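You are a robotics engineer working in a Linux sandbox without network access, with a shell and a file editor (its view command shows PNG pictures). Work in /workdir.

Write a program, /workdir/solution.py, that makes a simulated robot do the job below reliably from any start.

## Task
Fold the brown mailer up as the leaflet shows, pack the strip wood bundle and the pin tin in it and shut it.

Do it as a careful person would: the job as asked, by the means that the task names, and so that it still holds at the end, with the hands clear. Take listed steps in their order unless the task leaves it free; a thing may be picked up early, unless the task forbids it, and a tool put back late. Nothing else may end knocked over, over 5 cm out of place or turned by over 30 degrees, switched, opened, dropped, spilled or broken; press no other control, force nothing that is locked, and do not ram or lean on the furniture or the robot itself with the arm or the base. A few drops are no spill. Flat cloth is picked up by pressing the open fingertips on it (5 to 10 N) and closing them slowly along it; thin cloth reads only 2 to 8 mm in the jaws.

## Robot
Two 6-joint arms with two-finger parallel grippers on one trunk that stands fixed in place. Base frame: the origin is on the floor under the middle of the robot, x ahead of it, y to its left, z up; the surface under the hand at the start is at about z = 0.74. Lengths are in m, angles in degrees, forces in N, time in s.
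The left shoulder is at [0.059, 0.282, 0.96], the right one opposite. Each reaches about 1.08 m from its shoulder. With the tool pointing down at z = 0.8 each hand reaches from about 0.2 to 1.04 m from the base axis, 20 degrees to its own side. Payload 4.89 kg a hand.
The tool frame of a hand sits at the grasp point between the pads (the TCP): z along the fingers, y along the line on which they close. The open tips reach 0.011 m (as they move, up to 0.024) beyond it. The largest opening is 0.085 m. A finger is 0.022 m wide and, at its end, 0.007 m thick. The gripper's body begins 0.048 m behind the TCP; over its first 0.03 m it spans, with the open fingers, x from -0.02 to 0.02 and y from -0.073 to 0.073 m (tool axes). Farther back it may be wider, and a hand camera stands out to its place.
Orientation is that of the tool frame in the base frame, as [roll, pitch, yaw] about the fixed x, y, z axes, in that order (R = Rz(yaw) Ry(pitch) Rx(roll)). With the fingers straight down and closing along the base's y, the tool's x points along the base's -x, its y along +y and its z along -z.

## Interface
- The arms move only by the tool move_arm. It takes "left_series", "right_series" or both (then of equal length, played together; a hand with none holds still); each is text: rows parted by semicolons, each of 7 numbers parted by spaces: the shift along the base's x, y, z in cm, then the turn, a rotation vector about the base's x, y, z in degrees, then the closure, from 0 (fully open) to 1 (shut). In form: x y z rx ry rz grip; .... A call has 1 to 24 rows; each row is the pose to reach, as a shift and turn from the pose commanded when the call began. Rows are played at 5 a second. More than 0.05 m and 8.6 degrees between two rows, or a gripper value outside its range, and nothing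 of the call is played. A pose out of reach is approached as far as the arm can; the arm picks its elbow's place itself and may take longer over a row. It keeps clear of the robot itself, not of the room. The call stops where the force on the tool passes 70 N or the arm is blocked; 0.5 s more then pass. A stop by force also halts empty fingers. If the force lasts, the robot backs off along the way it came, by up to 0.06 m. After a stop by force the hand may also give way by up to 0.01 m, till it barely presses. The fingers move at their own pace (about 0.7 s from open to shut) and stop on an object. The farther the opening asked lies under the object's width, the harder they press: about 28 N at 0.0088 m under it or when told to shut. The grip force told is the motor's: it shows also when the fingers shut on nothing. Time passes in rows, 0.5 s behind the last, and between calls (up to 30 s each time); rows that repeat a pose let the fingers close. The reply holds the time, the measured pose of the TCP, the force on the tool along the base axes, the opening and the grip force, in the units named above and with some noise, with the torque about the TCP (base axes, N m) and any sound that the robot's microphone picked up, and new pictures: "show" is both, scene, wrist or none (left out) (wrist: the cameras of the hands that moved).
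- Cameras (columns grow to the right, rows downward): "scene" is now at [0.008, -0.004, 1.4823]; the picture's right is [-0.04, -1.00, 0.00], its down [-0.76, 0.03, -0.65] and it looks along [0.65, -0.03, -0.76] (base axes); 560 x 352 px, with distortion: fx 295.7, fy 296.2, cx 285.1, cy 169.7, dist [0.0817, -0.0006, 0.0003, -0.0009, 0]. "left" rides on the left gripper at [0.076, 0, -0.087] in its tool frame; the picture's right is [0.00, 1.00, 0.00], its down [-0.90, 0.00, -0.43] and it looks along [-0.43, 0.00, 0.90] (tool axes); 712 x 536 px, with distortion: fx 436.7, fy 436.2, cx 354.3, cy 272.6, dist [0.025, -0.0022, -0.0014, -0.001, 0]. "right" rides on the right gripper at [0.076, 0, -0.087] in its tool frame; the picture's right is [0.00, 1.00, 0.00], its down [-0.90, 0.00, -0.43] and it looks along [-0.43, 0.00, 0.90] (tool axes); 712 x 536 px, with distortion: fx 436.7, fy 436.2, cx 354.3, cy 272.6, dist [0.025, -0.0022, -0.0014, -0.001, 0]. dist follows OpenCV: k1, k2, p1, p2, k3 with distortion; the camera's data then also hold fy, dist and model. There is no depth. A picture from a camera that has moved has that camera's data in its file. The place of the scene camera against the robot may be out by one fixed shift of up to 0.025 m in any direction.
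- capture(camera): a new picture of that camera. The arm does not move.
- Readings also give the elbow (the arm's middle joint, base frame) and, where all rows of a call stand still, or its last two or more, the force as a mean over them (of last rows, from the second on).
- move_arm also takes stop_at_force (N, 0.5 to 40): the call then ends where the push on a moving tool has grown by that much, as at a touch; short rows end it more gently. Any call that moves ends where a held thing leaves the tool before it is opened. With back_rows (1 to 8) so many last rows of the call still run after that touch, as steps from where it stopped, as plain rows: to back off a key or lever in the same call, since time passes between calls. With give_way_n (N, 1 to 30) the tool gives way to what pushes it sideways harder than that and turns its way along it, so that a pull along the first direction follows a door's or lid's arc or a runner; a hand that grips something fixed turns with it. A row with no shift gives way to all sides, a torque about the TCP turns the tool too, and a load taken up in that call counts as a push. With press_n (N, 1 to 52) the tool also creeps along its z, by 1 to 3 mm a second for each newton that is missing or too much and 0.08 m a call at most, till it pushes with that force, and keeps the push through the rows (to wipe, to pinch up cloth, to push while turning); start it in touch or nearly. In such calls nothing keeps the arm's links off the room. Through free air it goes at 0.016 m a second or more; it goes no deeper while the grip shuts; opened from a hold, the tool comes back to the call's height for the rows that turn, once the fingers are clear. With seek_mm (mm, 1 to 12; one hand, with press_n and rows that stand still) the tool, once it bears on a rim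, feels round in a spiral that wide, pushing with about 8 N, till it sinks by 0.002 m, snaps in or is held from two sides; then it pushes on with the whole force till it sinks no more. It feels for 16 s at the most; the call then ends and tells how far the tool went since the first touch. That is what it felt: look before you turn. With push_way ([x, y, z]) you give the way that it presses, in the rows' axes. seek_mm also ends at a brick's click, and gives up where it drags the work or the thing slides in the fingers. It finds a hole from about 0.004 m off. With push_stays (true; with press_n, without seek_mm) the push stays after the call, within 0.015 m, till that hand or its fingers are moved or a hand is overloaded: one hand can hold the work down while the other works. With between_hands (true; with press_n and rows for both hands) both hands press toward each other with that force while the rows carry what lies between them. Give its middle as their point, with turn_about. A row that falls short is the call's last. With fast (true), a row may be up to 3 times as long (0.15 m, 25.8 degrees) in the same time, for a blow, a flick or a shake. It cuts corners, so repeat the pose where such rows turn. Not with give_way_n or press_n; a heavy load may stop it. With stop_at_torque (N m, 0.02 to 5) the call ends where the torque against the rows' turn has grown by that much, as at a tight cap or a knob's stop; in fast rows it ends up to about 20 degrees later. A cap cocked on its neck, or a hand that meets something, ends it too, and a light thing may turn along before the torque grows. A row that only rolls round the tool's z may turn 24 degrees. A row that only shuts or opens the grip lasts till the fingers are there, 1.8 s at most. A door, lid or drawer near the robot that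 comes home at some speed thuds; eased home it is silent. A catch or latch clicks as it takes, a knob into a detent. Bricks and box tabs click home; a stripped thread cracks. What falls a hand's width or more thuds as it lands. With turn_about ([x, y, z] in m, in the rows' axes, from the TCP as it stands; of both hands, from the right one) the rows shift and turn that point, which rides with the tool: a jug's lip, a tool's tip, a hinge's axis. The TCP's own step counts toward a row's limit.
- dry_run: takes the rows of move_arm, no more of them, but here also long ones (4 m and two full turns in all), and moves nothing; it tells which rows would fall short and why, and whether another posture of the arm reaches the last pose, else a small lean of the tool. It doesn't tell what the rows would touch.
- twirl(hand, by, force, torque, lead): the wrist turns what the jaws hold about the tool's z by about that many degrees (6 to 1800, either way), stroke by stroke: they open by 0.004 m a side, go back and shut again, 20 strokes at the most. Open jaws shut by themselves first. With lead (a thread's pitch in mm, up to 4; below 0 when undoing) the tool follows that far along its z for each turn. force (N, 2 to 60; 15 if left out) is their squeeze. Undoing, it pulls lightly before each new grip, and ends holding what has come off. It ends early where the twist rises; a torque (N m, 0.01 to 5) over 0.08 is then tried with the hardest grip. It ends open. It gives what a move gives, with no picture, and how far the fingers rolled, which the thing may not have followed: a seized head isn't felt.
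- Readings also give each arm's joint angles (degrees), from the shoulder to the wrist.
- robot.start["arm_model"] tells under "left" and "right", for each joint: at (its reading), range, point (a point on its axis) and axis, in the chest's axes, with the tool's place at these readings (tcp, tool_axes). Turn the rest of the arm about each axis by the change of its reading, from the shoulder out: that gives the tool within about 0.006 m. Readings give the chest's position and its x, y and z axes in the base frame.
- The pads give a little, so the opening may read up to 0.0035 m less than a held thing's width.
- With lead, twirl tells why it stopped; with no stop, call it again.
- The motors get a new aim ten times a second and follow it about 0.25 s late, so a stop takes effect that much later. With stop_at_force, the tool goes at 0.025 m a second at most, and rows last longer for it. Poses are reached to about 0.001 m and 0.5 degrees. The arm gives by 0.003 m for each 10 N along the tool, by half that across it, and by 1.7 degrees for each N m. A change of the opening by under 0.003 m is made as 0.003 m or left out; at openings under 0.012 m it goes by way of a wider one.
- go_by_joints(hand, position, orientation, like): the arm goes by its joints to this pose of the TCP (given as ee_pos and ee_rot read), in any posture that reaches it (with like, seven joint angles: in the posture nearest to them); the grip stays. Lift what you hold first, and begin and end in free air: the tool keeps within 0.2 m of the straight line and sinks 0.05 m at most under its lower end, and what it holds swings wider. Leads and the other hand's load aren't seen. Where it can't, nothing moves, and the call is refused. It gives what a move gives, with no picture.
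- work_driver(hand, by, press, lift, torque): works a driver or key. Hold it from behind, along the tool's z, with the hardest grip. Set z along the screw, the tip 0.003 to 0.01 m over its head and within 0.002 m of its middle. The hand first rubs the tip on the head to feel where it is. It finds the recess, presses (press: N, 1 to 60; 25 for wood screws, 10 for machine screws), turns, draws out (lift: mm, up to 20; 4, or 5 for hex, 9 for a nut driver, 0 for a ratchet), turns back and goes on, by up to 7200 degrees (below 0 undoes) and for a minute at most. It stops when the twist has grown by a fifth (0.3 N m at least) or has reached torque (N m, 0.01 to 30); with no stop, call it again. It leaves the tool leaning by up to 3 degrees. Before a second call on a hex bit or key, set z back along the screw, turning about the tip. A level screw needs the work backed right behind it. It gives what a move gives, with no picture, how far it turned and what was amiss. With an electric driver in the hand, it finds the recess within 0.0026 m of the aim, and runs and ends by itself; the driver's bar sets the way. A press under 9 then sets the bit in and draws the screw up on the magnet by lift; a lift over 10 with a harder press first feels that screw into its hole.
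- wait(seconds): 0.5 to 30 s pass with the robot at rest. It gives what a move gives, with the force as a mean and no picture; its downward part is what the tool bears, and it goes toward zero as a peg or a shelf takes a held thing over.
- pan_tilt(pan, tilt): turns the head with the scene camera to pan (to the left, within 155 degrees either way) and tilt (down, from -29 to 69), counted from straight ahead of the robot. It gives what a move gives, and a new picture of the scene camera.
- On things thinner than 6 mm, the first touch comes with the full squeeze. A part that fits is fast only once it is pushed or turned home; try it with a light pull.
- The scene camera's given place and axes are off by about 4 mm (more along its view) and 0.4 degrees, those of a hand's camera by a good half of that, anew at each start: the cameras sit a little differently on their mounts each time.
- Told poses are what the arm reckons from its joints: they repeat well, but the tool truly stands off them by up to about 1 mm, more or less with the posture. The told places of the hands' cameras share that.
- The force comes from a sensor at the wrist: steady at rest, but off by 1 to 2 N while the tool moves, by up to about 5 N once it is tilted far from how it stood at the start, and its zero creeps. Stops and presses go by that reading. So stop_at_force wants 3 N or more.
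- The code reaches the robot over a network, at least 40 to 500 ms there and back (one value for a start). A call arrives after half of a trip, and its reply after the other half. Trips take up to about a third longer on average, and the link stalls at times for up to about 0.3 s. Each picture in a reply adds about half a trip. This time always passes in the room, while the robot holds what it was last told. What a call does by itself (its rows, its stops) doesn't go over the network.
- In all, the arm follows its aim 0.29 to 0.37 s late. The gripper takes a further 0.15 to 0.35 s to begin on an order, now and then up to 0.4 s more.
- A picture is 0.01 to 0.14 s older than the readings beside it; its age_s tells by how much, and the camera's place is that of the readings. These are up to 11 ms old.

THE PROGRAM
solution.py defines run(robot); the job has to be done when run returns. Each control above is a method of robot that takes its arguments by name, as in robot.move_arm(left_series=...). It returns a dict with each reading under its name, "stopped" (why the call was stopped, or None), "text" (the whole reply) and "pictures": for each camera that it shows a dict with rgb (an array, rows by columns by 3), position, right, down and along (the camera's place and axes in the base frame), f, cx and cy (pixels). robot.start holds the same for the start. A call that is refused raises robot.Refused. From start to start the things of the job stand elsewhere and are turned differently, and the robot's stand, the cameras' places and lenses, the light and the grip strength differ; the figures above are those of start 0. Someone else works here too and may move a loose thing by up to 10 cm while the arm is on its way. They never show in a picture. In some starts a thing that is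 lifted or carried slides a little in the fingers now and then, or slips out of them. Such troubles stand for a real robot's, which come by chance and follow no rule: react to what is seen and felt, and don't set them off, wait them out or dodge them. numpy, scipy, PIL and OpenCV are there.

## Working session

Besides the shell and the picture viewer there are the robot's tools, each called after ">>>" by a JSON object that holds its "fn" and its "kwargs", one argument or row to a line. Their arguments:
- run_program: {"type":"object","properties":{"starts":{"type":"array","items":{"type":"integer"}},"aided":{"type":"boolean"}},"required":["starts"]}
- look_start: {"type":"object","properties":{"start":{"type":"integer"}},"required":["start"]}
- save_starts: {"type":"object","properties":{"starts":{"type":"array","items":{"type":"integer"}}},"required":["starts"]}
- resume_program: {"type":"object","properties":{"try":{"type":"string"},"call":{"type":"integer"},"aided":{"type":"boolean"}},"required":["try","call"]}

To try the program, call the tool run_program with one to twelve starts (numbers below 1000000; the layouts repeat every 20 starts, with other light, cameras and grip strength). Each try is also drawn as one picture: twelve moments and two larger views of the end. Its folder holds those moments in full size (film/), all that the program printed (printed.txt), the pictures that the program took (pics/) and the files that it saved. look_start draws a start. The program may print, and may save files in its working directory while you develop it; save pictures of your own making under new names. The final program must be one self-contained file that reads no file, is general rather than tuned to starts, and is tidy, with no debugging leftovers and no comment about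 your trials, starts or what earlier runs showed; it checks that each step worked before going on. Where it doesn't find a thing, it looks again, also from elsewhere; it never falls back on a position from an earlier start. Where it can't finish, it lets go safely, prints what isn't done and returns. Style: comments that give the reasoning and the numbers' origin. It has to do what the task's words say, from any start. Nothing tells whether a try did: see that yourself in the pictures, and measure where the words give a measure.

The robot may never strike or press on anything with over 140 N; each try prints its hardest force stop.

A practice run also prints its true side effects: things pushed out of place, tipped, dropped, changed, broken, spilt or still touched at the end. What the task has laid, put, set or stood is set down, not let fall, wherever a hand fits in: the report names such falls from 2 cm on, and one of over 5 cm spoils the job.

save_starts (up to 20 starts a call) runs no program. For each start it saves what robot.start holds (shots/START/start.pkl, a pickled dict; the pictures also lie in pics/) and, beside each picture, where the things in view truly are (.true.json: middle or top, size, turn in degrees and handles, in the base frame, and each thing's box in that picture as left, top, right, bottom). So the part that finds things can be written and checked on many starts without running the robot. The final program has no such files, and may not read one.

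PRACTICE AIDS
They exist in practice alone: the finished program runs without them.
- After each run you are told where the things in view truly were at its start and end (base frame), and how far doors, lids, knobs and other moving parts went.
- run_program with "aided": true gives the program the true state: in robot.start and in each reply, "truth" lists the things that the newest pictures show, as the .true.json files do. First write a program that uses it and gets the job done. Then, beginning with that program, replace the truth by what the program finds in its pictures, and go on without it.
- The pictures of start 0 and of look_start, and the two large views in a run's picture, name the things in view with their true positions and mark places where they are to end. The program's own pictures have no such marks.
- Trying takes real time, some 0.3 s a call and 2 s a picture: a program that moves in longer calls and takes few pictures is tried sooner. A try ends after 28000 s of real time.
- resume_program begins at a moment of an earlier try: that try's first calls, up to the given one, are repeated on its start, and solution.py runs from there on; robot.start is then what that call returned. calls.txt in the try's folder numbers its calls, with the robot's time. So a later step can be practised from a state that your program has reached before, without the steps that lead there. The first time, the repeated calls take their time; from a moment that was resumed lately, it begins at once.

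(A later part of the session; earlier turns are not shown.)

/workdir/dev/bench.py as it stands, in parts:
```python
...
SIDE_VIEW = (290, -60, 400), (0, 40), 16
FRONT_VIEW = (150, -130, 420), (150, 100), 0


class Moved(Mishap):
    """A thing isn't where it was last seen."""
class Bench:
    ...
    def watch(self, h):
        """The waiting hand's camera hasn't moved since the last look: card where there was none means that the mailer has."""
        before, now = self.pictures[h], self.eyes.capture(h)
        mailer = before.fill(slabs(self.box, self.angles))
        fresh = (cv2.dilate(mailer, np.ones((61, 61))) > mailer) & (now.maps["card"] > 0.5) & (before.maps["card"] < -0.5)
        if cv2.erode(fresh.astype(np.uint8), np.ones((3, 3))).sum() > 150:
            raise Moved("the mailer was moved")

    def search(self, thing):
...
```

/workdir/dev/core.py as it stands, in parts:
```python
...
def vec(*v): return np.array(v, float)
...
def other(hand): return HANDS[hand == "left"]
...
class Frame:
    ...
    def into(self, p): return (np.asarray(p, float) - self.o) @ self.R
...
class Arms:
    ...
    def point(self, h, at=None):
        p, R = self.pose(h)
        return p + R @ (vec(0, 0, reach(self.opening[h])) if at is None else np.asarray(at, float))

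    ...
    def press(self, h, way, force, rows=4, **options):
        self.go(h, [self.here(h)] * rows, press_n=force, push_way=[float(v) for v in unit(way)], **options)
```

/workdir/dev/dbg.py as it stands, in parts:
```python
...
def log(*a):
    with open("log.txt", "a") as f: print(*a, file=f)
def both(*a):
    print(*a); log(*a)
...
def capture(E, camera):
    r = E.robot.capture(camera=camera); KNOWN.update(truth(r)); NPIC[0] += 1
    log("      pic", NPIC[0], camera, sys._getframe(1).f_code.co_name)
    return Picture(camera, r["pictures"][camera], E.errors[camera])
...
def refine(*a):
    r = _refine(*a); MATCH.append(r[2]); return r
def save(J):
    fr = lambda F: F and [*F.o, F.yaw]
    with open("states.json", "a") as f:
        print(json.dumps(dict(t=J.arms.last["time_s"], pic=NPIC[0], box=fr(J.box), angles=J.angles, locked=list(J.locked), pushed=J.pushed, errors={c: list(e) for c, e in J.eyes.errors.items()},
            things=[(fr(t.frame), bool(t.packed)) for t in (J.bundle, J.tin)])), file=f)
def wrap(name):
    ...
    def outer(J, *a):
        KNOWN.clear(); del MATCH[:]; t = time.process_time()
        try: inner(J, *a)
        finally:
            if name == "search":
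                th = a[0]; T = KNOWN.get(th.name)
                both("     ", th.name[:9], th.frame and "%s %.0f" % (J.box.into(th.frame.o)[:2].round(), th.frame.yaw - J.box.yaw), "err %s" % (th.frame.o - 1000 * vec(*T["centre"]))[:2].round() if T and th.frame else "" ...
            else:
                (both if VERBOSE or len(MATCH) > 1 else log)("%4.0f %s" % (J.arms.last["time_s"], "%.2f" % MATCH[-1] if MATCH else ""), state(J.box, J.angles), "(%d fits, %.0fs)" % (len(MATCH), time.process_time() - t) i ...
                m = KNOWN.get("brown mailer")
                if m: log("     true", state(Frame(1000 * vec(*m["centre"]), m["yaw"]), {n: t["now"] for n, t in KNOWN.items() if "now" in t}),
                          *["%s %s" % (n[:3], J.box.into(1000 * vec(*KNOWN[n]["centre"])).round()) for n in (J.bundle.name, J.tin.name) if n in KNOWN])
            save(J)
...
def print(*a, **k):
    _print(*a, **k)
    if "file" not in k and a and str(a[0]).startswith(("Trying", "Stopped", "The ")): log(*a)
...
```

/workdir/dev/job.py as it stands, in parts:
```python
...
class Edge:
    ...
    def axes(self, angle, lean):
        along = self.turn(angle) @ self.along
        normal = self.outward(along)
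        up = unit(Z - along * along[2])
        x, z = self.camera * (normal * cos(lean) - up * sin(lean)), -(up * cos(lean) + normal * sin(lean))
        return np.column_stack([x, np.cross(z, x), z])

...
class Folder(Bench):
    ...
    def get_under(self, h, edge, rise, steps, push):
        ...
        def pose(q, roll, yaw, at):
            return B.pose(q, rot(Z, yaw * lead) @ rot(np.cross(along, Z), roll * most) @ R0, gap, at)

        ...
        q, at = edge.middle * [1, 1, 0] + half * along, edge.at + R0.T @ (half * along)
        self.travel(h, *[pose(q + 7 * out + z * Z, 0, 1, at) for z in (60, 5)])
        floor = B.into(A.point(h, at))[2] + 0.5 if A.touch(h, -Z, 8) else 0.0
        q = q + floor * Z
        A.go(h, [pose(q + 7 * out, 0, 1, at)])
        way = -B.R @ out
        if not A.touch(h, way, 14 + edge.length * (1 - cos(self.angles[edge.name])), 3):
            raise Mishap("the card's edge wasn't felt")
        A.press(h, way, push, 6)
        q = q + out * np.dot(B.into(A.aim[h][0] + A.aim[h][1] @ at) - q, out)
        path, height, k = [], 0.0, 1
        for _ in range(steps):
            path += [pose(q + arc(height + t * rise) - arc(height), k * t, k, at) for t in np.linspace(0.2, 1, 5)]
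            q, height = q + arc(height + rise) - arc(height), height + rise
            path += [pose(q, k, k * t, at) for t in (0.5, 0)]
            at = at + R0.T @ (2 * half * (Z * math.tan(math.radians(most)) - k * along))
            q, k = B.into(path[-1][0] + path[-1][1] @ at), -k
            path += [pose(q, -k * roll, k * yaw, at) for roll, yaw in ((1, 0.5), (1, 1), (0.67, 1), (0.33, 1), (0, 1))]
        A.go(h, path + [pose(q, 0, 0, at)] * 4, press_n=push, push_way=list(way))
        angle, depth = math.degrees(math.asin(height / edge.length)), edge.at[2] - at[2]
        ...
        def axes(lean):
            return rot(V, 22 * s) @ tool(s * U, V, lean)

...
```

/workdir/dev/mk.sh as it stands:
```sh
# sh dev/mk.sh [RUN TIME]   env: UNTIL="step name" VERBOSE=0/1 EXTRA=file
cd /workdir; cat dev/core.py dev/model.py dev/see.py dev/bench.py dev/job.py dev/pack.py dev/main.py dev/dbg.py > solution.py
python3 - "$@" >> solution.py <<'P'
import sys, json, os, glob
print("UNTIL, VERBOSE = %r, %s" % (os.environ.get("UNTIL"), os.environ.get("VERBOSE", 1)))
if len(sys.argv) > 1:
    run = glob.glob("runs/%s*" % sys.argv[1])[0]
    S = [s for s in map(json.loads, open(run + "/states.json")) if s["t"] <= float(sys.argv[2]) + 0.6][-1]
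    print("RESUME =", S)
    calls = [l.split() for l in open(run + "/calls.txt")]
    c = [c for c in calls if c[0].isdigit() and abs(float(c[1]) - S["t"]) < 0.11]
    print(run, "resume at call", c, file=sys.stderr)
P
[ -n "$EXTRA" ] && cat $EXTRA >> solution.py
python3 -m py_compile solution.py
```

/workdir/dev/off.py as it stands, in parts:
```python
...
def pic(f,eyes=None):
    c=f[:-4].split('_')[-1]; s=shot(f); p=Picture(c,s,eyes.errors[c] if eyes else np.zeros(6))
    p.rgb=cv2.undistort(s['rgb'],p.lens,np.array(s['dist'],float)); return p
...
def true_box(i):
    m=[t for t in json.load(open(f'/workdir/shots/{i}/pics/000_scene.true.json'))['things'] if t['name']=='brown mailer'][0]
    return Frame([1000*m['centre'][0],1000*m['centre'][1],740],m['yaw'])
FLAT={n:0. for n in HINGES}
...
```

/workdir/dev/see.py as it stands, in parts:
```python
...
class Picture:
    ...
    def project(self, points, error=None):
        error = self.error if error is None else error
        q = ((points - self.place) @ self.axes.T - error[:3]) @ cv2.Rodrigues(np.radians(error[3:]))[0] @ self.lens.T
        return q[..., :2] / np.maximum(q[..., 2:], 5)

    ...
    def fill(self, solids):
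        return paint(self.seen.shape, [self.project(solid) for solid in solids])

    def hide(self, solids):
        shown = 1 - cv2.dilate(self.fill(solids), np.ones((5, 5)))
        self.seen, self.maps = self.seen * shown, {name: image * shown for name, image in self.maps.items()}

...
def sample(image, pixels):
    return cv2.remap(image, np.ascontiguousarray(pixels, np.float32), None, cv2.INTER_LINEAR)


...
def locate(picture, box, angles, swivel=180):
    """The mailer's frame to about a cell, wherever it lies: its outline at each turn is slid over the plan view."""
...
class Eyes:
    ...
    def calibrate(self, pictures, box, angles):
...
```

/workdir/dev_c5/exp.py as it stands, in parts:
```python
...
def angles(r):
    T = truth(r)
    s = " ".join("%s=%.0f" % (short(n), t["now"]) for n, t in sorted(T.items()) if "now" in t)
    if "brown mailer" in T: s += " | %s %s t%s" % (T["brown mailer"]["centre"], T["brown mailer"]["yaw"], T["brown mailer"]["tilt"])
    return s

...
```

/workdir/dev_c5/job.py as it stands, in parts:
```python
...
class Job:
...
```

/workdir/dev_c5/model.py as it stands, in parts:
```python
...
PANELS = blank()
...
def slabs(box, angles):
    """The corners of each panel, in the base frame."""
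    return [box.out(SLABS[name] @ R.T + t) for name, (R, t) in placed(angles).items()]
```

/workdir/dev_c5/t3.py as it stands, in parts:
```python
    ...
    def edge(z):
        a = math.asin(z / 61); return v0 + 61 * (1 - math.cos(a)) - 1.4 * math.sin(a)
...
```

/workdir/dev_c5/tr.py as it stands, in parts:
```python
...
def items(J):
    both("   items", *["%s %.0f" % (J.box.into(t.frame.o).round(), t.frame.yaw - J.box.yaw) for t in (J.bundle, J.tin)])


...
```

View /workdir/tmp/a.png

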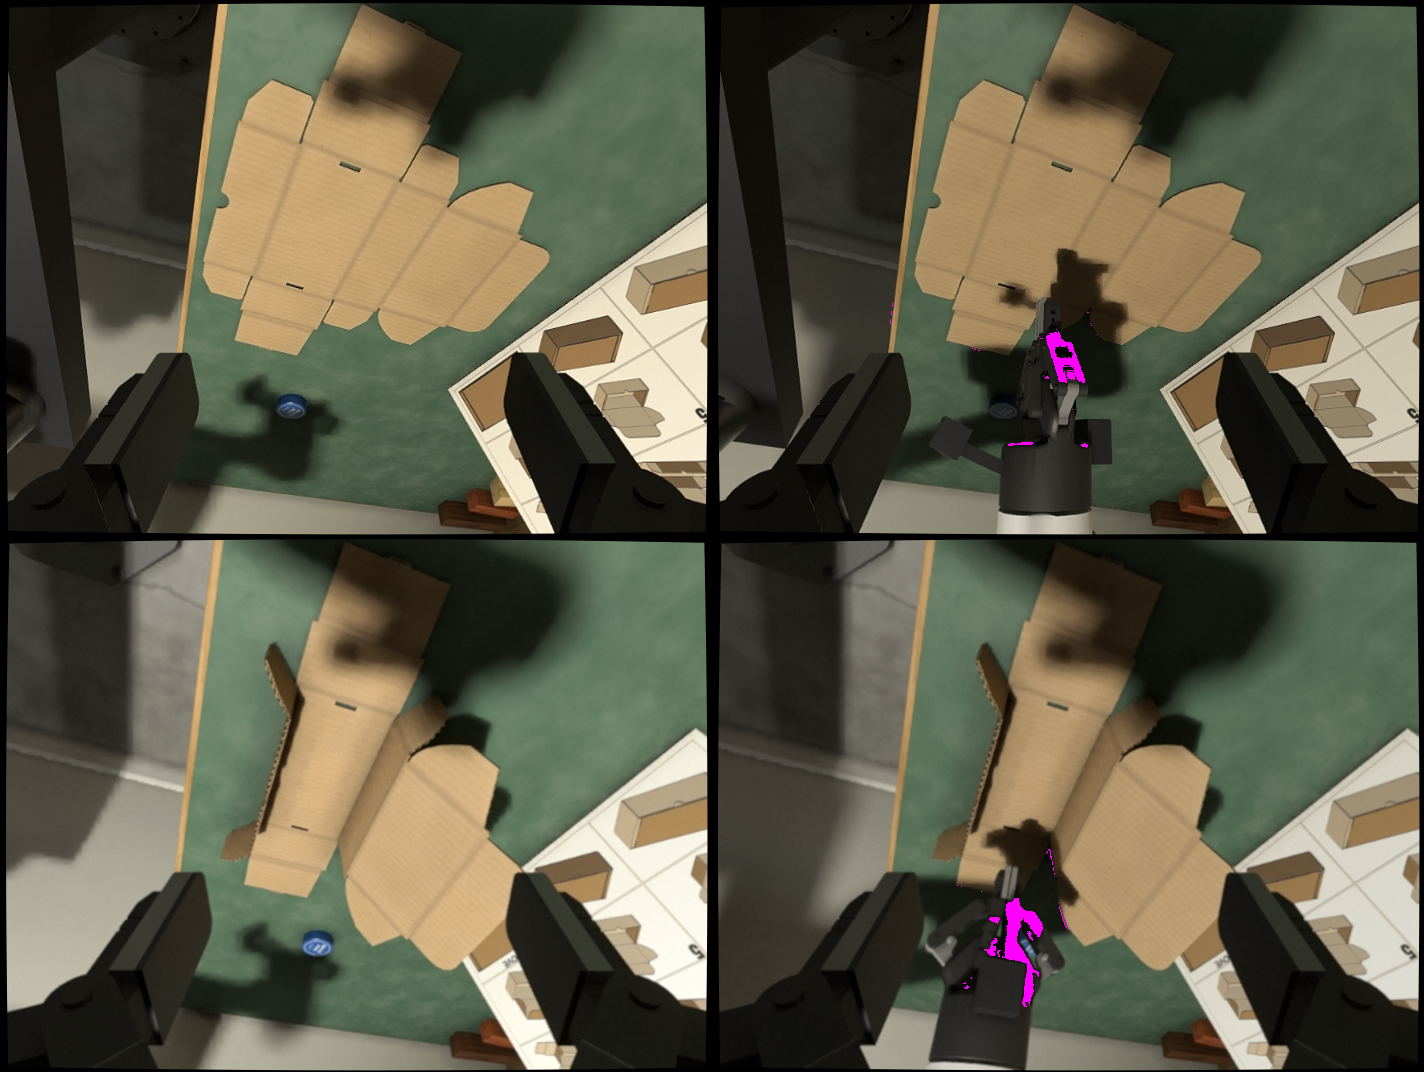

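```bash
cd /workdir; sed -n 50,72p runs/042_start18/log.txt | cut -c1-120; sed -n 86,100p runs/042_start18/log.txt | cut -c1-120; grep -h -E "^ *[0-9]+ edge" runs/04[01]*/log.txt runs/039*/log.txt | cut -c1-70
```

```text
===== fold the front wall up
   45 hold:600 l 8.2 21.9 104.6 F 0 -0 1 g0.0  
      pic 17 right watch
   46 hold:603 l 8.8 22.1 14.8 F 0 -0 2 g0.0  
   48 hold:604 T l 8.3 22.0 6.7 F 1 0 3 g0.0 | 
   50 hold:606 P l 8.2 22.1 5.2 F -8 -6 36 g0.0  
   54 get_under:622 r 42.6 -131.4 4.7 F -0 0 2 g30.4  
   56 get_under:623 T r 42.8 -131.1 0.1 F 0 -1 3 g30.4 | 
   56 get_under:625 r 43.0 -130.8 0.6 F -0 -0 1 g30.4  
   58 get_under:627 T r 43.5 -126.3 0.7 F -0 -2 -0 g30.4 | 
   60 get_under:629 P r 43.3 -125.9 0.5 F 1 -8 1 g30.8  
   66 get_under:639 P r 43.2 -123.9 0.6 F 1 -8 -1 g30.4  F=9
   67 get_under:639 P r 42.7 -123.4 0.6 F 1 -9 -1 g30.4  F=9
   69 front_wall:672 r 42.3 -111.4 31.3 F 0 -4 -3 g30.4  F=39
   75 front_wall:673 r 62.8 -9.4 18.6 F -1 -10 15 g29.9  F=161 LFE=-76 RFE=-76
   76 front_wall:674 P r 62.6 -8.6 17.6 F -1 -16 24 g30.4  F=162 LFE=-79 RFE=-77
   78 front_wall:675 r 62.1 -32.7 43.8 F -2 -1 1 g29.7 | F=124 LFE=-41 RFE=-40
  STOP front_wall stopped in row 4 (right hand): the held thing left the tool; the commanded pose is no
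   80 front_wall:675 r 49.3 -83.1 45.8 F -1 0 1 g29.7  F=90 LFE=-41 RFE=-40
   82 park:491 r 144.3 -134.5 327.1 F -1 -0 0 g85.1  F=90 LFE=-41 RFE=-40
   86 park:491 l -176.4 88.9 318.4 F 1 -0 1 g85.1  F=90 LFE=-41 RFE=-40
      pic 18 left both_views
      pic 19 right both_views
===== lift the back wall
  104 hold:600 l 0.4 -18.4 104.0 F -1 -0 0 g0.0  F=90 LFE=-41 RFE=-40
      pic 23 right watch
  105 hold:603 l -0.4 -17.5 12.6 F -1 0 -0 g0.0  F=90 LFE=-41 RFE=-40
  107 hold:604 T l -0.9 -17.8 6.5 F -1 1 1 g0.0 | F=90 LFE=-41 RFE=-40
  108 hold:606 P l -0.7 -17.8 5.6 F -8 -6 37 g0.0  F=90 LFE=-41 RFE=-40
  113 get_under:622 r 118.3 213.3 4.8 F -0 -0 1 g27.9  F=90 LFE=-41 RFE=-40
  115 get_under:623 T r 118.5 213.6 0.3 F 0 -1 2 g27.9 | F=90 LFE=-41 RFE=-40
  116 get_under:625 r 119.7 213.5 1.4 F 0 0 1 g27.9  F=90 LFE=-41 RFE=-40
  118 get_under:627 T r 116.6 207.0 1.6 F 0 -0 -0 g27.9 | F=90 LFE=-41 RFE=-40
  120 get_under:629 P r 116.6 206.5 1.3 F 2 8 0 g27.9  F=90 LFE=-41 RFE=-40
  125 get_under:639 P r 117.7 205.7 3.5 F 4 8 1 g27.9  B=3 F=90 LFE=-41 lid=3 RFE=-40 RW=-3
  127 get_under:639 P r 118.3 204.6 3.3 F 4 7 0 g27.5  B=3 F=90 LFE=-41 lid=3 RFE=-40 RW=-2
  128 lift_back:692 r 116.2 199.4 32.7 F 5 5 0 g27.9  B=12 F=90 LFE=-41 lid=9 RFE=-40 RW=-1
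  131 lift_back:693 r 114.4 168.2 85.4 F -0 4 2 g28.4  B=34 F=90 LFE=-41 lid=14 RFE=-40 RW=4
   45 edge    l -64.6 -111.0 0.5 F -1.3 -7.6 0.5 
  105 edge    l -94.1 203.7 0.6 F -1.3 8.1 0.6 FW=89 LFE=-39 RFE=-40
   43 edge    l -64.2 -112.2 0.2 F -1.9 -7.9 1.8 
  103 edge    l -93.5 202.8 1.5 F -1.4 7.6 -0.2 FW=89 LFE=-39 RFE=-40
   46 edge    l -63.9 -112.2 0.0 F -0.5 -8.8 1.7 
  109 edge    l -93.6 203.2 1.2 F -1.1 7.6 0.1 FW=88 LFE=-39 RFE=-40
  267 edge    l -223.1 -26.1 0.5 F -6.3 -1.5 1.0 BW=73 FW=79 LID=-36 R
  308 edge    r 222.2 -26.7 0.6 F 5.1 -1.3 1.5 BW=73 FW=79 LBE=83 LFE=
   42 edge    l -64.2 -110.0 0.5 F -1.3 -8.8 0.7 
   89 edge    r 93.6 201.9 0.4 F 2.1 6.7 0.1 FW=90 LFE=-40 RFE=-40
```

```bash
cd /workdir; cat > tmp/p8.py <<'E'
exec(open('/workdir/dev/off.py').read())
for run in sys.argv[1:]:
    D=f'/workdir/runs/{run}/pics/'
    fs=[f for f in sorted(glob.glob(D+'*.png')) if not os.path.basename(f).startswith('000')]
    W=[f for f in fs if 'scene' not in f]; T=true_box(int(run.split('start')[1])%20)
    out=run
    for use in ('all','wrist','left','right'):
        E=Eyes(None); ps=[pic(f,E) for f in W[:4]]; sc=pic([f for f in fs if 'scene' in f][1],E)
        E.errors['scene'][:3]=sc.axes@(T.o-locate(sc,T,FLAT,8).o)
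        P={'all':ps+[sc],'wrist':ps,'left':ps[::2],'right':ps[1::2]}[use]
        B,m=E.calibrate(P,T,FLAT); out+=' | %s %s %.1f'%(use,(B.o-T.o)[:2].round(1),B.yaw-T.yaw)
        if use=='wrist': er={c:e.round(1).tolist() for c,e in E.errors.items() if c!='scene'}
    print(out); print('   ',er)
    E=Eyes(None); print('    raw',[ (refine([pic(f,E)],T,FLAT,[])[0].o-T.o)[:2].round(1).tolist() for f in W[:4]])
E
python3 tmp/p8.py 040_start0 040_start10 041_start10 041_start14 042_start14 042_start18
```

```text
040_start0 | all [-0.4 -0.5] -0.5 | wrist [-0.4 -0.6] -0.5 | left [ 0.3 -0.9] -0.3 | right [-1.1  0.1] -0.1
    {'left': [-0.2, -2.6, 0.8, 0.1, -0.2, 0.1], 'right': [1.0, -0.8, -1.2, -0.1, -0.2, 0.3]}
    raw [[2.8, 0.5], [-1.1, -0.1], [2.9, -2.9], [-1.0, 0.0]]
040_start10 | all [-1.1  1.6] 0.3 | wrist [-1.1  1.6] 0.3 | left [-1.   2.3] 0.4 | right [-1.   1.1] 0.3
    {'left': [0.2, 1.1, 1.5, -0.0, 0.1, 0.2], 'right': [-2.5, 0.6, 1.8, -0.2, -0.1, -0.0]}
    raw [[-2.2, 0.2], [-4.2, 4.9], [-3.0, 2.9], [-5.6, -0.7]]
041_start10 | all [-1.1  1.5] 0.3 | wrist [-1.1  1.5] 0.3 | left [-1.   2.1] 0.4 | right [-1.   1.2] 0.3
    {'left': [0.1, 1.2, 1.6, -0.0, 0.1, 0.2], 'right': [-2.5, 0.6, 1.8, -0.2, -0.1, 0.0]}
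    raw [[-2.3, 0.1], [-4.3, 4.9], [-2.9, 2.9], [-5.6, -0.7]]
041_start14 | all [-1.6 -0.5] -0.1 | wrist [-1.6 -0.5] -0.1 | left [-1.   0.1] 0.2 | right [-2.3 -0.5] 0.2
    {'left': [1.1, -2.8, 3.6, -0.3, -0.1, 0.2], 'right': [-1.6, 0.1, -3.0, -0.0, -0.2, 0.2]}
    raw [[-1.6, -1.6], [-1.6, 1.5], [-2.9, 0.9], [-4.0, 1.3]]
042_start14 | all [-1.5 -0.4] -0.1 | wrist [-1.5 -0.4] -0.1 | left [-0.9  0.2] 0.1 | right [-2.1 -0.5] 0.1
    {'left': [1.3, -2.9, 3.5, -0.3, -0.1, 0.2], 'right': [-1.4, -0.0, -3.0, -0.0, -0.2, 0.2]}
    raw [[-1.7, -1.5], [-1.3, 1.5], [-3.0, 0.8], [-3.8, 1.3]]
042_start18 | all [2.1 1.4] -0.1 | wrist [2.1 1.4] -0.1 | left [2.5 1.5] 0.1 | right [1.8 1.8] 0.0
    {'left': [-0.5, 1.1, 1.8, 0.1, -0.1, 0.1], 'right': [0.2, 0.4, 0.8, 0.2, -0.3, 0.1]}
    raw [[1.4, 2.7], [2.1, 3.8], [3.4, 2.9], [0.2, 2.8]]
```

```bash
cd /workdir; cat > tmp/p9.py <<'E'
exec(open('/workdir/dev/off.py').read())
for run in sys.argv[1:]:
    D=f'/workdir/runs/{run}/pics/'
    fs=[f for f in sorted(glob.glob(D+'*.png')) if not os.path.basename(f).startswith('000')]
    W=[f for f in fs if 'scene' not in f]; T=true_box(int(run.split('start')[1])%20)
    E=Eyes(None); ps=[pic(f,E) for f in W[:4]]
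    B,m=E.calibrate(ps,T,FLAT); print(run,'true in est frame',B.into(T.o)[:2].round(1))
    def line(p,a,b,n):
        t=np.linspace(0,1,40)[:,None,None]; s=np.arange(-9,9.1,.25)[None,:,None]
        P=vec(*a,2.8)*(1-t)+vec(*b,2.8)*t+s*vec(*n,0)
        I=sample(p.light,p.project(B.out(P))); I=I-np.median(I,axis=1,keepdims=True); pr=np.median(I,0)
        k=(np.abs(s[0,:,0][:,None]-s[0,:,0][None])<2.5); c=(k@pr)/k.sum(1); i=np.argmin(c[12:-12])+12
        w=np.maximum(-pr-0.3*(-pr[i]),0)*(np.abs(s[0,:,0]-s[0,i,0])<4.5)
        return (w@s[0,:,0])/w.sum()
    for p in ps:
        print('   v',np.round([line(p,(-70,v),(70,v),(0,1)) for v in (-51.5,51.5,112.3,211.5)],1),' u',np.round([line(p,(u,14),(u,45),(1,0)) for u in (-95.5,95.5)]+[line(p,(u,125),(u,195),(1,0)) for u in (-84.5,84.5)],1))
g=np.dstack(np.meshgrid(np.arange(-240,240,.4),np.arange(280,-130,-.4))); im=sample(ps[2].rgb,ps[2].project(B.out(np.dstack([g,np.full(g.shape[:2],2.8)]))))
for n,(_,_,_,o) in PANELS.items():
    for q in o: cv2.circle(im,(int((q[0]+240)/.4),int((280-q[1])/.4)),2,(255,0,0),-1)
Image.fromarray(im).save('tmp/a.png')
E
python3 tmp/p9.py 040_start0 041_start10 042_start14 042_start18
```

```text
040_start0 true in est frame [-0.7 -0.1]
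   v [-0.2 -0.5 -1.3 -1.8]  u [ 0.6  0.6 -2.4  0.5]
   v [-0.2 -0.4 -1.  -1.4]  u [0.5 0.8 1.6 0.9]
   v [-0.1 -0.6 -1.4 -1.9]  u [ 0.3 -0.4  0.7 -0.8]
   v [-0.  -0.2 -0.8 -1.2]  u [0.7 0.6 1.2 0.4]
041_start10 true in est frame [0.4 1.8]
   v [-0.3 -0.4 -1.1 -1.9]  u [0.1 0.2 6.2 7.4]
   v [-0.3 -0.4 -0.8 -1.1]  u [0.9 0.8 1.5 6.8]
   v [-0.3 -0.8 -1.5 -2.1]  u [ 0.3  0.2  0.9 -0.1]
   v [ 0.1 -0.4 -0.9 -1.2]  u [1.  0.9 1.4 0.8]
042_start14 true in est frame [-0.5  1.5]
   v [ 0.2  0.2 -0.6 -2.4]  u [0.1 0.2 1.2 0.1]
   v [-0.1  0.2 -0.6 -1.3]  u [0.5 0.3 1.2 0.4]
   v [-0.2 -0.5 -1.1 -1.4]  u [-0.3 -0.6  0.2 -0.8]
   v [-0.3 -0.4 -1.  -1.3]  u [0.8 0.7 1.2 0.5]
042_start18 true in est frame [-0.  -2.6]
   v [ 0.2 -0.  -1.5 -1.4]  u [-0.2 -0.6 -0.3 -1.1]
   v [ 0.1  0.1 -1.7 -1.4]  u [ 0.1 -0.2  0.  -6.2]
   v [ 0.5 -0.2 -0.8 -1.5]  u [-0.1 -0.8  1.1 -0.6]
   v [-0.1 -0.4 -0.9 -1.6]  u [0.8 0.1 1.4 0. ]
```

View /workdir/tmp/a.png

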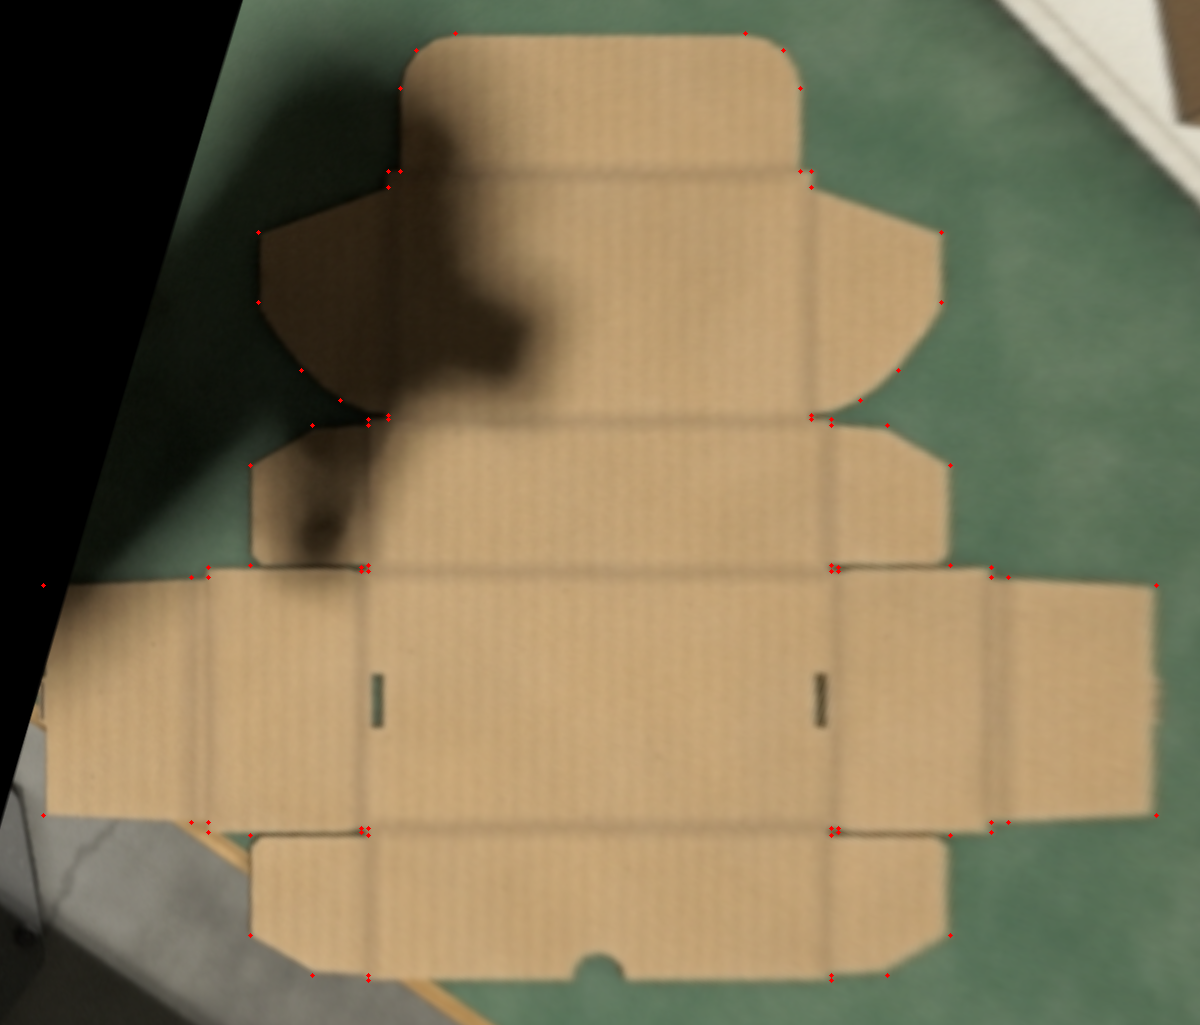

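```bash
cd /workdir; cat > tmp/ed.py <<'E'
def edit(f,*pairs):
    s=open('/workdir/dev/'+f).read()
    for a,b in pairs:
        assert s.count(a)==1,(a,s.count(a)); s=s.replace(a,b)
    open('/workdir/dev/'+f,'w').write(s)
E
python3 - <<'E'
exec(open('tmp/ed.py').read())
edit('bench.py',('''        """The waiting hand's camera hasn't moved since the last look: card where there was none means that the mailer has."""
        before, now = self.pictures[h], self.eyes.capture(h)
        mailer = before.fill(slabs(self.box, self.angles))
        fresh = (cv2.dilate(mailer, np.ones((61, 61))) > mailer) & (now.maps["card"] > 0.5) & (before.maps["card"] < -0.5)
        if cv2.erode(fresh.astype(np.uint8), np.ones((3, 3))).sum() > 150:
            raise Moved("the mailer was moved")
''','''        """The waiting hand's camera hasn't moved since the last look: where card and table have changed places, the mailer has."""
        before, now = self.pictures[h], self.eyes.capture(h)
        p, R = self.arms.pose(other(h))
        now.hide([p + HAND @ R.T])
        near = cv2.dilate(now.fill(slabs(self.box, self.angles)), np.ones((61, 61)))
        changed = near * sum((a.maps["card"] > 0.5) & (b.maps["stuff"] < -0.5) for a, b in ((before, now), (now, before)))
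        if cv2.erode(changed.astype(np.uint8), np.ones((3, 3))).sum() > 150:
            raise Moved("the mailer was moved")

    def correct(self, shift):
        """The mailer was felt this far from where it was seen: later looks allow for that."""
        for picture in self.pictures.values():
            picture.error[:3] += picture.axes @ shift
'''),('''FRONT_VIEW = (150, -130, 420), (150, 100), 0
''','''FRONT_VIEW = (150, -130, 420), (150, 100), 0
HAND = vec(*[(x, s * y, z) for s in (-1, 1) for xs, y, z in (((-15, 15), 50, 25), ((-60, 100), 75, -70), ((-60, 100), 60, -260)) for x in xs])
'''))
edit('job.py',('''        A.press(h, way, push, 6)
''','''        A.press(h, way, push, 6)
        if abs(self.angles[edge.name]) < 3:
            self.correct(0.6 * way * np.clip(np.dot(A.point(h, at) - B.out(q), way), -3, 3))
'''))
E
cat >> dev/dbg.py <<'E'
_correct = Job.correct
Job.correct = lambda J, s: (log("   correct", (s / 0.6).round(1)), _correct(J, s))
E
sed -i 's/^print("UNTIL, VERBOSE = %r, %s" % (os.environ.get("UNTIL"), os.environ.get("VERBOSE", 1)))/print("UNTIL, VERBOSE = %r, %s" % (os.environ.get("UNTIL"), os.environ.get("VERBOSE", 0)))/' dev/mk.sh
python3 - <<'E'
exec(open('/workdir/tmp/ed.py').read())
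edit('dbg.py',('''                both("     ", th.name[:9]''','''                log("     ", th.name[:9]'''))
E
sh dev/mk.sh; cat > dev/lg.sh <<'E'
# sh dev/lg.sh RUN : summary of a run's log
for d in /workdir/runs/$1*; do echo "## $d"; grep -E "^=====|^ *[0-9]+ [01]\.[0-9]+ |Trying|Stopped|^The|STOP.*(limit|reach|blocked)|correct|${2:-XXXX}" $d/log.txt | awk '/^=====/{printf "%-22s", substr($0,7,22); next} {print}' | cut -c1-150; done
E
```

```text
(no output)
```

>>> {"fn": "run_program", "kwargs": {
  "starts": [14,18],
  "aided": true
}}

```text
start 14: the program ran to its end; ended at 639 s after 312 calls; force stops 0; side effects: none; picture: runs/043_start14/film.png
truly, at the start (base frame, m): brown mailer middle [0.428, -0.046, 0.741], turned -94.0 degrees; strip wood bundle middle [0.559, 0.225, 0.749], turned -21.0 degrees; brown mailer inside top [0.432, -0.046, 0.743], turned -94.0 degrees; pin tin middle [0.482, -0.398, 0.749], turned -116.0 degrees; brown mailer left back ear middle [0.516, 0.064, 0.741], turned to 0.0 degrees (shut 90.0, open 0.0); brown mailer left lid wing middle [0.597, 0.05, 0.741], turned to 0.0 degrees (shut 90.0, open 0.0); brown mailer left wall top middle [0.439, 0.114, 0.741], turned to -0.0 degrees (shut 90.0, open 0.0); brown mailer left inner wall middle [0.441, 0.147, 0.741], turned to -0.0 degrees (shut 90.0, open 0.0); brown mailer left outer wall middle [0.436, 0.081, 0.741], turned to -0.0 degrees (shut 90.0, open 0.0); brown mailer back wall middle [0.51, -0.051, 0.741], turned to -0.0 degrees (shut 90.0, open 0.0); brown mailer lid middle [0.59, -0.057, 0.741], turned to -0.0 degrees (shut 90.0, open 0.0); brown mailer left front ear middle [0.355, 0.075, 0.741], turned to -0.0 degrees (shut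 90.0, open 0.0); brown mailer tuck flap middle [0.666, -0.062, 0.741], turned to -0.0 degrees (shut 90.0, open 0.0); brown mailer right inner wall middle [0.414, -0.239, 0.741], turned to -0.0 degrees (shut 90.0, open 0.0); brown mailer right lid wing middle [0.582, -0.163, 0.741], turned to 0.0 degrees (shut 90.0, open 0.0); brown mailer right back ear middle [0.5, -0.166, 0.741], turned to 0.0 degrees (shut 90.0, open 0.0)
truly, at the end (base frame, m): brown mailer middle [0.498, -0.19, 0.741], turned -100.0 degrees; strip wood bundle middle [0.499, 0.054, 0.749], turned -85.0 degrees; brown mailer inside top [0.502, -0.191, 0.743], turned -100.0 degrees; pin tin middle [0.482, -0.398, 0.749], turned -116.0 degrees; brown mailer right lid wing middle [0.546, -0.287, 0.856], turned to 81.7 degrees (shut 90.0, open 0.0); brown mailer left lid wing middle [0.576, -0.114, 0.856], turned to 81.2 degrees (shut 90.0, open 0.0); brown mailer tuck flap middle [0.624, -0.212, 0.904], turned to -0.0 degrees (shut 90.0, open 0.0); brown mailer right wall top middle [0.482, -0.281, 0.802], turned to 94.7 degrees (shut 90.0, open 0.0); brown mailer left wall top middle [0.514, -0.099, 0.803], turned to 83.9 degrees (shut 90.0, open 0.0); brown mailer lid middle [0.578, -0.204, 0.842], turned to -37.1 degrees (shut 90.0, open 0.0); brown mailer right outer wall middle [0.482, -0.285, 0.772], turned to 89.6 degrees (shut 90.0, open 0.0); brown mailer left front ear middle [0.485, -0.094, 0.77], turned to 89.5 degrees (shut 90.0, open 0.0); brown mailer right inner wall middle [0.483, -0.278, 0.772], turned to 84.6 degrees (shut 90.0, open 0.0); brown mailer left outer wall middle [0.514, -0.095, 0.772], turned to 89.6 degrees (shut 90.0, open 0.0); brown mailer right back ear middle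 [0.511, -0.286, 0.771], turned to 89.4 degrees (shut 90.0, open 0.0); brown mailer left inner wall middle [0.513, -0.102, 0.774], turned to 95.4 degrees (shut 90.0, open 0.0)
truly, parts that move: brown mailer left back ear turns from 90 (shut) to 0 (open) degrees: 0 at the start, -78.9 to 165.6 on the way, 89.5 at the end; brown mailer left lid wing turns from 90 (shut) to 0 (open) degrees: 0 at the start, 0 to 159.8 on the way, 81.2 at the end; brown mailer left wall top turns from 90 (shut) to 0 (open) degrees: -0 at the start, -0 to 84 on the way, 83.9 at the end; brown mailer left inner wall turns from 90 (shut) to 0 (open) degrees: -0 at the start, -0 to 110.8 on the way, 95.4 at the end; brown mailer left outer wall turns from 90 (shut) to 0 (open) degrees: -0 at the start, -0 to 90.4 on the way, 89.6 at the end; brown mailer back wall turns from 90 (shut) to 0 (open) degrees: -0 at the start, -0 to 161.5 on the way, 90.1 at the end; brown mailer lid turns from 90 (shut) to 0 (open) degrees: -0 at the start, -78.6 to 14.5 on the way, -37.1 at the end; brown mailer left front ear turns from 90 (shut) to 0 (open) degrees: -0 at the start, -78.3 to 158.4 on the way, 89.5 at the end
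Trying to pack the strip wood bundle: the strip wood bundle didn't go in
 536 0.96 492,-100,-96 W90/90 E90/90/90/90 L90/90/90 R90/90/90 G82/81 LF-39/1 (6 fits, 2s)
  STOP carry stopped in row 7 (left hand): the held thing left the tool; the commanded pose is now
Trying to pack the strip wood bundle: stopped in row 7 (left hand): the held thing left the tool; the commanded pose is now the measured one
Trying to pack the strip wood bundle: the strip wood bundle didn't go in
 596 0.98 495,-173,-100 W90/90 E90/90/90/90 L90/90/90 R90/90/90 G79/80 LF-37/1 (6 fits, 2s)
  STOP carry stopped in row 11 (left hand): the held thing left the tool; the commanded pose is no
Trying to pack the strip wood bundle: stopped in row 11 (left hand): the held thing left the tool; the commanded pose is now the measured one
 636 0.96 498,-190,-100 W90/90 E90/90/90/90 L90/90/90 R90/90/90 G80/80 LF-36/2 (6 fits, 2s)
Stopped: four tries weren't enough to pack the strip wood bundle. Not done: pack the strip wood bundle, push the bundle to the back wall, pack the pin tin, fold the tuck flap, lead the wings inside, shut the lid.

start 18: the program ran to its end; ended at 637 s after 323 calls; force stops 0; side effects: none; picture: runs/043_start18/film.png
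truly, at the start (base frame, m): brown mailer middle [0.58, -0.063, 0.741], turned -55.0 degrees; strip wood bundle middle [0.602, 0.25, 0.749], turned 82.0 degrees; brown mailer inside top [0.584, -0.061, 0.743], turned -55.0 degrees; pin tin middle [0.677, -0.352, 0.749], turned -96.0 degrees; brown mailer left back ear middle [0.58, 0.078, 0.741], turned to 0.0 degrees (shut 90.0, open 0.0); brown mailer left inner wall middle [0.469, 0.095, 0.741], turned to -0.0 degrees (shut 90.0, open 0.0); brown mailer left wall top middle [0.488, 0.068, 0.741], turned to -0.0 degrees (shut 90.0, open 0.0); brown mailer right front ear middle [0.581, -0.203, 0.741], turned to -0.0 degrees (shut 90.0, open 0.0); brown mailer left outer wall middle [0.507, 0.041, 0.741], turned to -0.0 degrees (shut 90.0, open 0.0); brown mailer left lid wing middle [0.652, 0.118, 0.741], turned to 0.0 degrees (shut 90.0, open 0.0); brown mailer right wall top middle [0.673, -0.194, 0.741], turned to -0.0 degrees (shut 90.0, open 0.0); brown mailer right inner wall middle [0.692, -0.221, 0.741], turned to -0.0 degrees (shut 90.0, open 0.0); brown mailer left front ear middle [0.448, -0.015, 0.741], turned to -0.0 degrees (shut 90.0, open 0.0); brown mailer right outer wall middle [0.653, -0.166, 0.741], turned to -0.0 degrees (shut 90.0, open 0.0); brown mailer back wall middle [0.647, -0.016, 0.741], turned to -0.0 degrees (shut 90.0, open 0.0); brown mailer front wall middle [0.513, -0.11, 0.741], turned to 0.0 degrees (shut 90.0, open 0.0)
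truly, at the end (base frame, m): brown mailer middle [0.604, -0.196, 0.741], turned -101.0 degrees; strip wood bundle middle [0.604, 0.096, 0.749], turned 90.0 degrees; brown mailer inside top [0.608, -0.196, 0.743], turned -101.0 degrees; pin tin middle [0.674, -0.387, 0.749], turned -96.0 degrees; brown mailer right lid wing middle [0.652, -0.294, 0.855], turned to 82.0 degrees (shut 90.0, open 0.0); brown mailer left lid wing middle [0.685, -0.123, 0.855], turned to 83.9 degrees (shut 90.0, open 0.0); brown mailer tuck flap middle [0.732, -0.22, 0.901], turned to -0.0 degrees (shut 90.0, open 0.0); brown mailer right wall top middle [0.586, -0.287, 0.803], turned to 88.9 degrees (shut 90.0, open 0.0); brown mailer left wall top middle [0.621, -0.105, 0.802], turned to 93.1 degrees (shut 90.0, open 0.0); brown mailer lid middle [0.685, -0.211, 0.842], turned to -38.4 degrees (shut 90.0, open 0.0); brown mailer right outer wall middle [0.586, -0.29, 0.772], turned to 89.5 degrees (shut 90.0, open 0.0); brown mailer right inner wall middle [0.587, -0.283, 0.773], turned to 90.4 degrees (shut 90.0, open 0.0); brown mailer left front ear middle [0.593, -0.099, 0.77], turned to 89.4 degrees (shut 90.0, open 0.0); brown mailer right back ear middle [0.615, -0.292, 0.771], turned to 89.4 degrees (shut 90.0, open 0.0); brown mailer left outer wall middle [0.622, -0.101, 0.772], turned to 89.6 degrees (shut 90.0, open 0.0); brown mailer left inner wall middle [0.62, -0.108, 0.772], turned to 86.2 degrees (shut 90.0, open 0.0)
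truly, parts that move: brown mailer left back ear turns from 90 (shut) to 0 (open) degrees: 0 at the start, -78 to 164.3 on the way, 89.4 at the end; brown mailer left inner wall turns from 90 (shut) to 0 (open) degrees: -0 at the start, -0 to 110.6 on the way, 86.2 at the end; brown mailer left wall top turns from 90 (shut) to 0 (open) degrees: -0 at the start, -0 to 99.2 on the way, 93.1 at the end; brown mailer right front ear turns from 90 (shut) to 0 (open) degrees: -0 at the start, -77.6 to 163 on the way, 89.4 at the end; brown mailer left outer wall turns from 90 (shut) to 0 (open) degrees: -0 at the start, -0 to 90.4 on the way, 89.6 at the end; brown mailer left lid wing turns from 90 (shut) to 0 (open) degrees: 0 at the start, 0 to 162.5 on the way, 83.9 at the end; brown mailer right wall top turns from 90 (shut) to 0 (open) degrees: -0 at the start, -0 to 98.8 on the way, 88.9 at the end; brown mailer right inner wall turns from 90 (shut) to 0 (open) degrees: -0 at the start, -0 to 100.3 on the way, 90.4 at the end
Trying to pack the strip wood bundle: the strip wood bundle didn't go in
 533 0.98 596,-127,-98 W90/90 E90/90/90/90 L90/90/90 R90/90/90 G84/84 LF-38/1 (6 fits, 2s)
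Trying to pack the strip wood bundle: the fingers landed on something
Trying to pack the strip wood bundle: the strip wood bundle didn't go in
 590 0.98 600,-195,-101 W90/90 E90/90/90/90 L90/90/90 R90/90/90 G83/81 LF-38/2 (6 fits, 2s)
Trying to pack the strip wood bundle: the strip wood bundle didn't go in
 635 0.97 605,-196,-101 W90/90 E90/90/90/90 L90/90/90 R90/90/90 G84/81 LF-38/2 (6 fits, 2s)
Stopped: four tries weren't enough to pack the strip wood bundle. Not done: pack the strip wood bundle, push the bundle to the back wall, pack the pin tin, fold the tuck flap, lead the wings inside, shut the lid.
```

```bash
cd /workdir; sh dev/lg.sh 043_start14 | head -40; grep -n -A32 "===== pack" runs/043_start18/log.txt | head -48 | cut -c1-75
```

```text
## /workdir/runs/043_start14
   6 0.78 426,-46,-94 W0/0 E0/0/0/0 L0/0/0 R0/0/0 G0/0 LF0/0 
set the strip wood bun  27 0.96 426,-47,-94 W0/0 E0/0/0/0 L0/0/0 R0/0/0 G0/0 LF0/0 
fold the front wall up   correct [ 3.  -0.2  0. ]
  73 0.97 430,-47,-95 W89/0 E-40/0/-40/0 L0/0/0 R0/0/0 G0/0 LF0/0 
lift the back wall       correct [-0.6  0.3  0. ]
 120 0.95 430,-46,-95 W89/44 E-40/0/-40/0 L0/0/0 R0/0/0 G0/0 LF1/0 
fold the back wall up  156 0.95 430,-47,-95 W89/81 E-40/-41/-40/-40 L0/0/0 R0/0/0 G0/1 LF-34/0 
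set the mailer square  172 0.95 480,-47,-90 W89/80 E-39/-39/-39/-38 L0/0/0 R0/0/0 G0/1 LF-35/0 
fold the left ears in  210 0.94 480,-47,-90 W81/79 E83/87/-40/-37 L0/0/0 R0/0/0 G0/1 LF-35/0 
fold the right ears in 251 0.93 480,-47,-90 W78/70 E83/87/83/85 L0/0/0 R0/0/0 G0/1 LF-34/0 
lift the left side wal   correct [ 0.   0.7 -0. ]
 292 0.94 481,-47,-90 W78/70 E81/86/82/85 L43/4/-2 R0/0/0 G0/1 LF-34/0 
lift the right side wa   correct [0.  0.5 0. ]
 335 0.93 481,-46,-90 W78/70 E80/86/81/86 L42/4/-2 R40/1/1 G1/1 LF-34/0 
lock the left side wal 396 0.95 481,-48,-90 W90/90 E88/90/78/85 L89/90/90 R31/1/1 G0/2 LF-34/0 
lock the right side wa 444 0.95 481,-48,-90 W90/90 E90/90/89/90 L90/90/90 R89/91/90 G0/2 LF-34/1 
fold the left wing     474 0.96 482,-48,-91 W90/90 E90/90/90/90 L90/90/90 R90/90/90 G83/1 LF-41/1 
fold the right wing    504 0.97 486,-47,-88 W90/90 E90/90/90/90 L90/90/90 R90/90/90 G80/82 LF-41/1 
pack the strip wood buTrying to pack the strip wood bundle: the strip wood bundle didn't go in
 536 0.96 492,-100,-96 W90/90 E90/90/90/90 L90/90/90 R90/90/90 G82/81 LF-39/1 (6 fits, 2s)
set the mailer square  550 0.97 492,-100,-90 W90/90 E90/90/90/90 L90/90/90 R90/90/90 G82/81 LF-38/1 
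pack the strip wood buTrying to pack the strip wood bundle: stopped in row 7 (left hand): the held thing left the tool; the commanded pose is now the 
 565 0.95 492,-100,-90 W90/90 E90/90/90/90 L90/90/90 R90/90/90 G82/81 LF-38/1 
pack the strip wood buTrying to pack the strip wood bundle: the strip wood bundle didn't go in
 596 0.98 495,-173,-100 W90/90 E90/90/90/90 L90/90/90 R90/90/90 G79/80 LF-37/1 (6 fits, 2s)
set the mailer square  611 0.95 495,-120,-90 W90/90 E90/90/90/90 L90/90/90 R90/90/90 G77/81 LF-37/1 
pack the strip wood buTrying to pack the strip wood bundle: stopped in row 11 (left hand): the held thing left the tool; the commanded pose is now the
 636 0.96 498,-190,-100 W90/90 E90/90/90/90 L90/90/90 R90/90/90 G80/80 LF-36/2 (6 fits, 2s)
Stopped: four tries weren't enough to pack the strip wood bundle. Not done: pack the strip wood bundle, push the bundle to the back wall, pack the pin
300:===== pack the strip wood bundle
301-  503 take:943 l -365.3 23.7 84.6 F -0 -0 1 g85.1  LBE=89 LFE=89 LI=86 
302-      pic 53 left take
303-  505 take:951 l -365.2 20.9 31.1 F -0 -0 1 g68.4  LBE=89 LFE=89 LI=86 
304-  507 take:952 T l -366.5 21.4 7.6 F -0 1 1 g68.4  LBE=89 LFE=89 LI=86 
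305-  510 take:954 l -366.3 21.2 1.4 F 0 0 0 g36.3  LBE=89 LFE=89 LI=86 LO=
306-  514 carry:965 l 0.1 3.4 79.0 F -1 -0 0 g36.3  B=90 F=91 LBE=89 LFE=90
307-  518 carry:968 T l 0.4 4.1 64.7 F 0 -0 1 g36.3 | B=90 F=91 LBE=89 LFE=
308-  521 carry:965 l -215.2 3.7 13.7 F -0 -0 1 g36.3  B=90 F=91 LBE=89 LFE
309-  524 carry:968 T l -214.9 4.3 1.0 F 0 0 1 g36.3 | B=90 F=91 LBE=89 LFE
310-  525 carry:972 l -215.1 4.2 2.6 F -0 -0 1 g44.4  B=90 F=91 LBE=89 LFE=
311-Trying to pack the strip wood bundle: the strip wood bundle didn't go i
312-  527 let_go:1092 l -215.1 3.9 52.2 F -0 -0 -0 g44.4  B=90 F=91 LBE=89 
313-  530 park:492 l -195.9 -22.5 327.0 F 0 0 0 g85.1  B=90 F=91 LT=93 LW=8
314-      pic 54 left both_views
315-      pic 55 right both_views
316-  533 park:492 l -190.3 -54.2 326.6 F 0 0 1 g85.1  LFE=90 LO=90 LT=93 L
317-  533 park:492 r 196.3 -0.2 326.0 F -0 -1 0 g85.1  LFE=90 LO=90 LT=93 L
318-      pic 56 left both_views
319-      pic 57 right both_views
320- 533 0.98 596,-127,-98 W90/90 E90/90/90/90 L90/90/90 R90/90/90 G84/84 L
321-     true 595,-127,-98 W91/90 E90/?/89/89 L90/93/? R90/89/90 G84/83 LF-
322-      pic 58 scene views
323-      strip woo [-275.  -42.] 189 err [ 3. -1.]
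324-      pic 59 scene views
325-      pin tin [245. 112.] 98 err [-1.  1.]
326-===== set the mailer square
327-  539 square:920 r 0.8 -50.9 97.8 F -0 -0 1 g56.3  B=90 F=91 LFE=90 LI=
328-      pic 60 left watch
329-  540 square:922 r 0.3 -51.7 27.9 F 0 -0 0 g56.3  B=90 F=91 LBE=89 LFE=
330-  542 square:923 r 0.6 -51.7 28.6 F -0 -0 0 g2.9  B=90 F=90 LBE=89 LFE=
331-  544 square:927 r 0.4 -51.4 28.6 F -0 -0 -0 g40.0  B=90 F=90 LBE=89 LF
332-  548 park:492 l -195.8 -27.6 326.5 F 0 0 0 g85.1  LBE=89 LFE=89 LI=86 
--
338:===== pack the strip wood bundle
339-  551 take:943 l -270.7 -5.2 86.8 F 0 -0 1 g85.1  B=90 F=90 LBE=89 LFE=
340-      pic 63 left take
341-  553 take:951 l -270.7 -7.4 32.3 F 0 -1 0 g68.4  B=90 F=90 LBE=89 LFE=
342-  555 take:952 T l -270.6 -7.2 17.5 F 0 0 2 g68.4 | B=90 F=90 LBE=89 LF
343-Trying to pack the strip wood bundle: the fingers landed on something
344-  557 let_go:1092 l -270.7 -7.4 67.2 F -1 -0 -0 g68.4  B=90 F=90 LBE=89
345-  559 park:492 l -195.4 -27.7 327.0 F 0 0 0 g85.1  LBE=89 LFE=89 LI=86 
346-      pic 64 left both_views
347-      pic 65 right both_views
348- 559 0.97 597,-120,-90 W90/90 E90/90/90/90 L90/90/90 R90/90/90 G84/84 L
349-     true 596,-120,-90 W?/? E89/?/89/? L90/93/86 R90/89/90 G84/83 LF-38
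350-      pic 66 scene views
351-      strip woo [-263.  -54.] 180 err [ 4. -1.]
```

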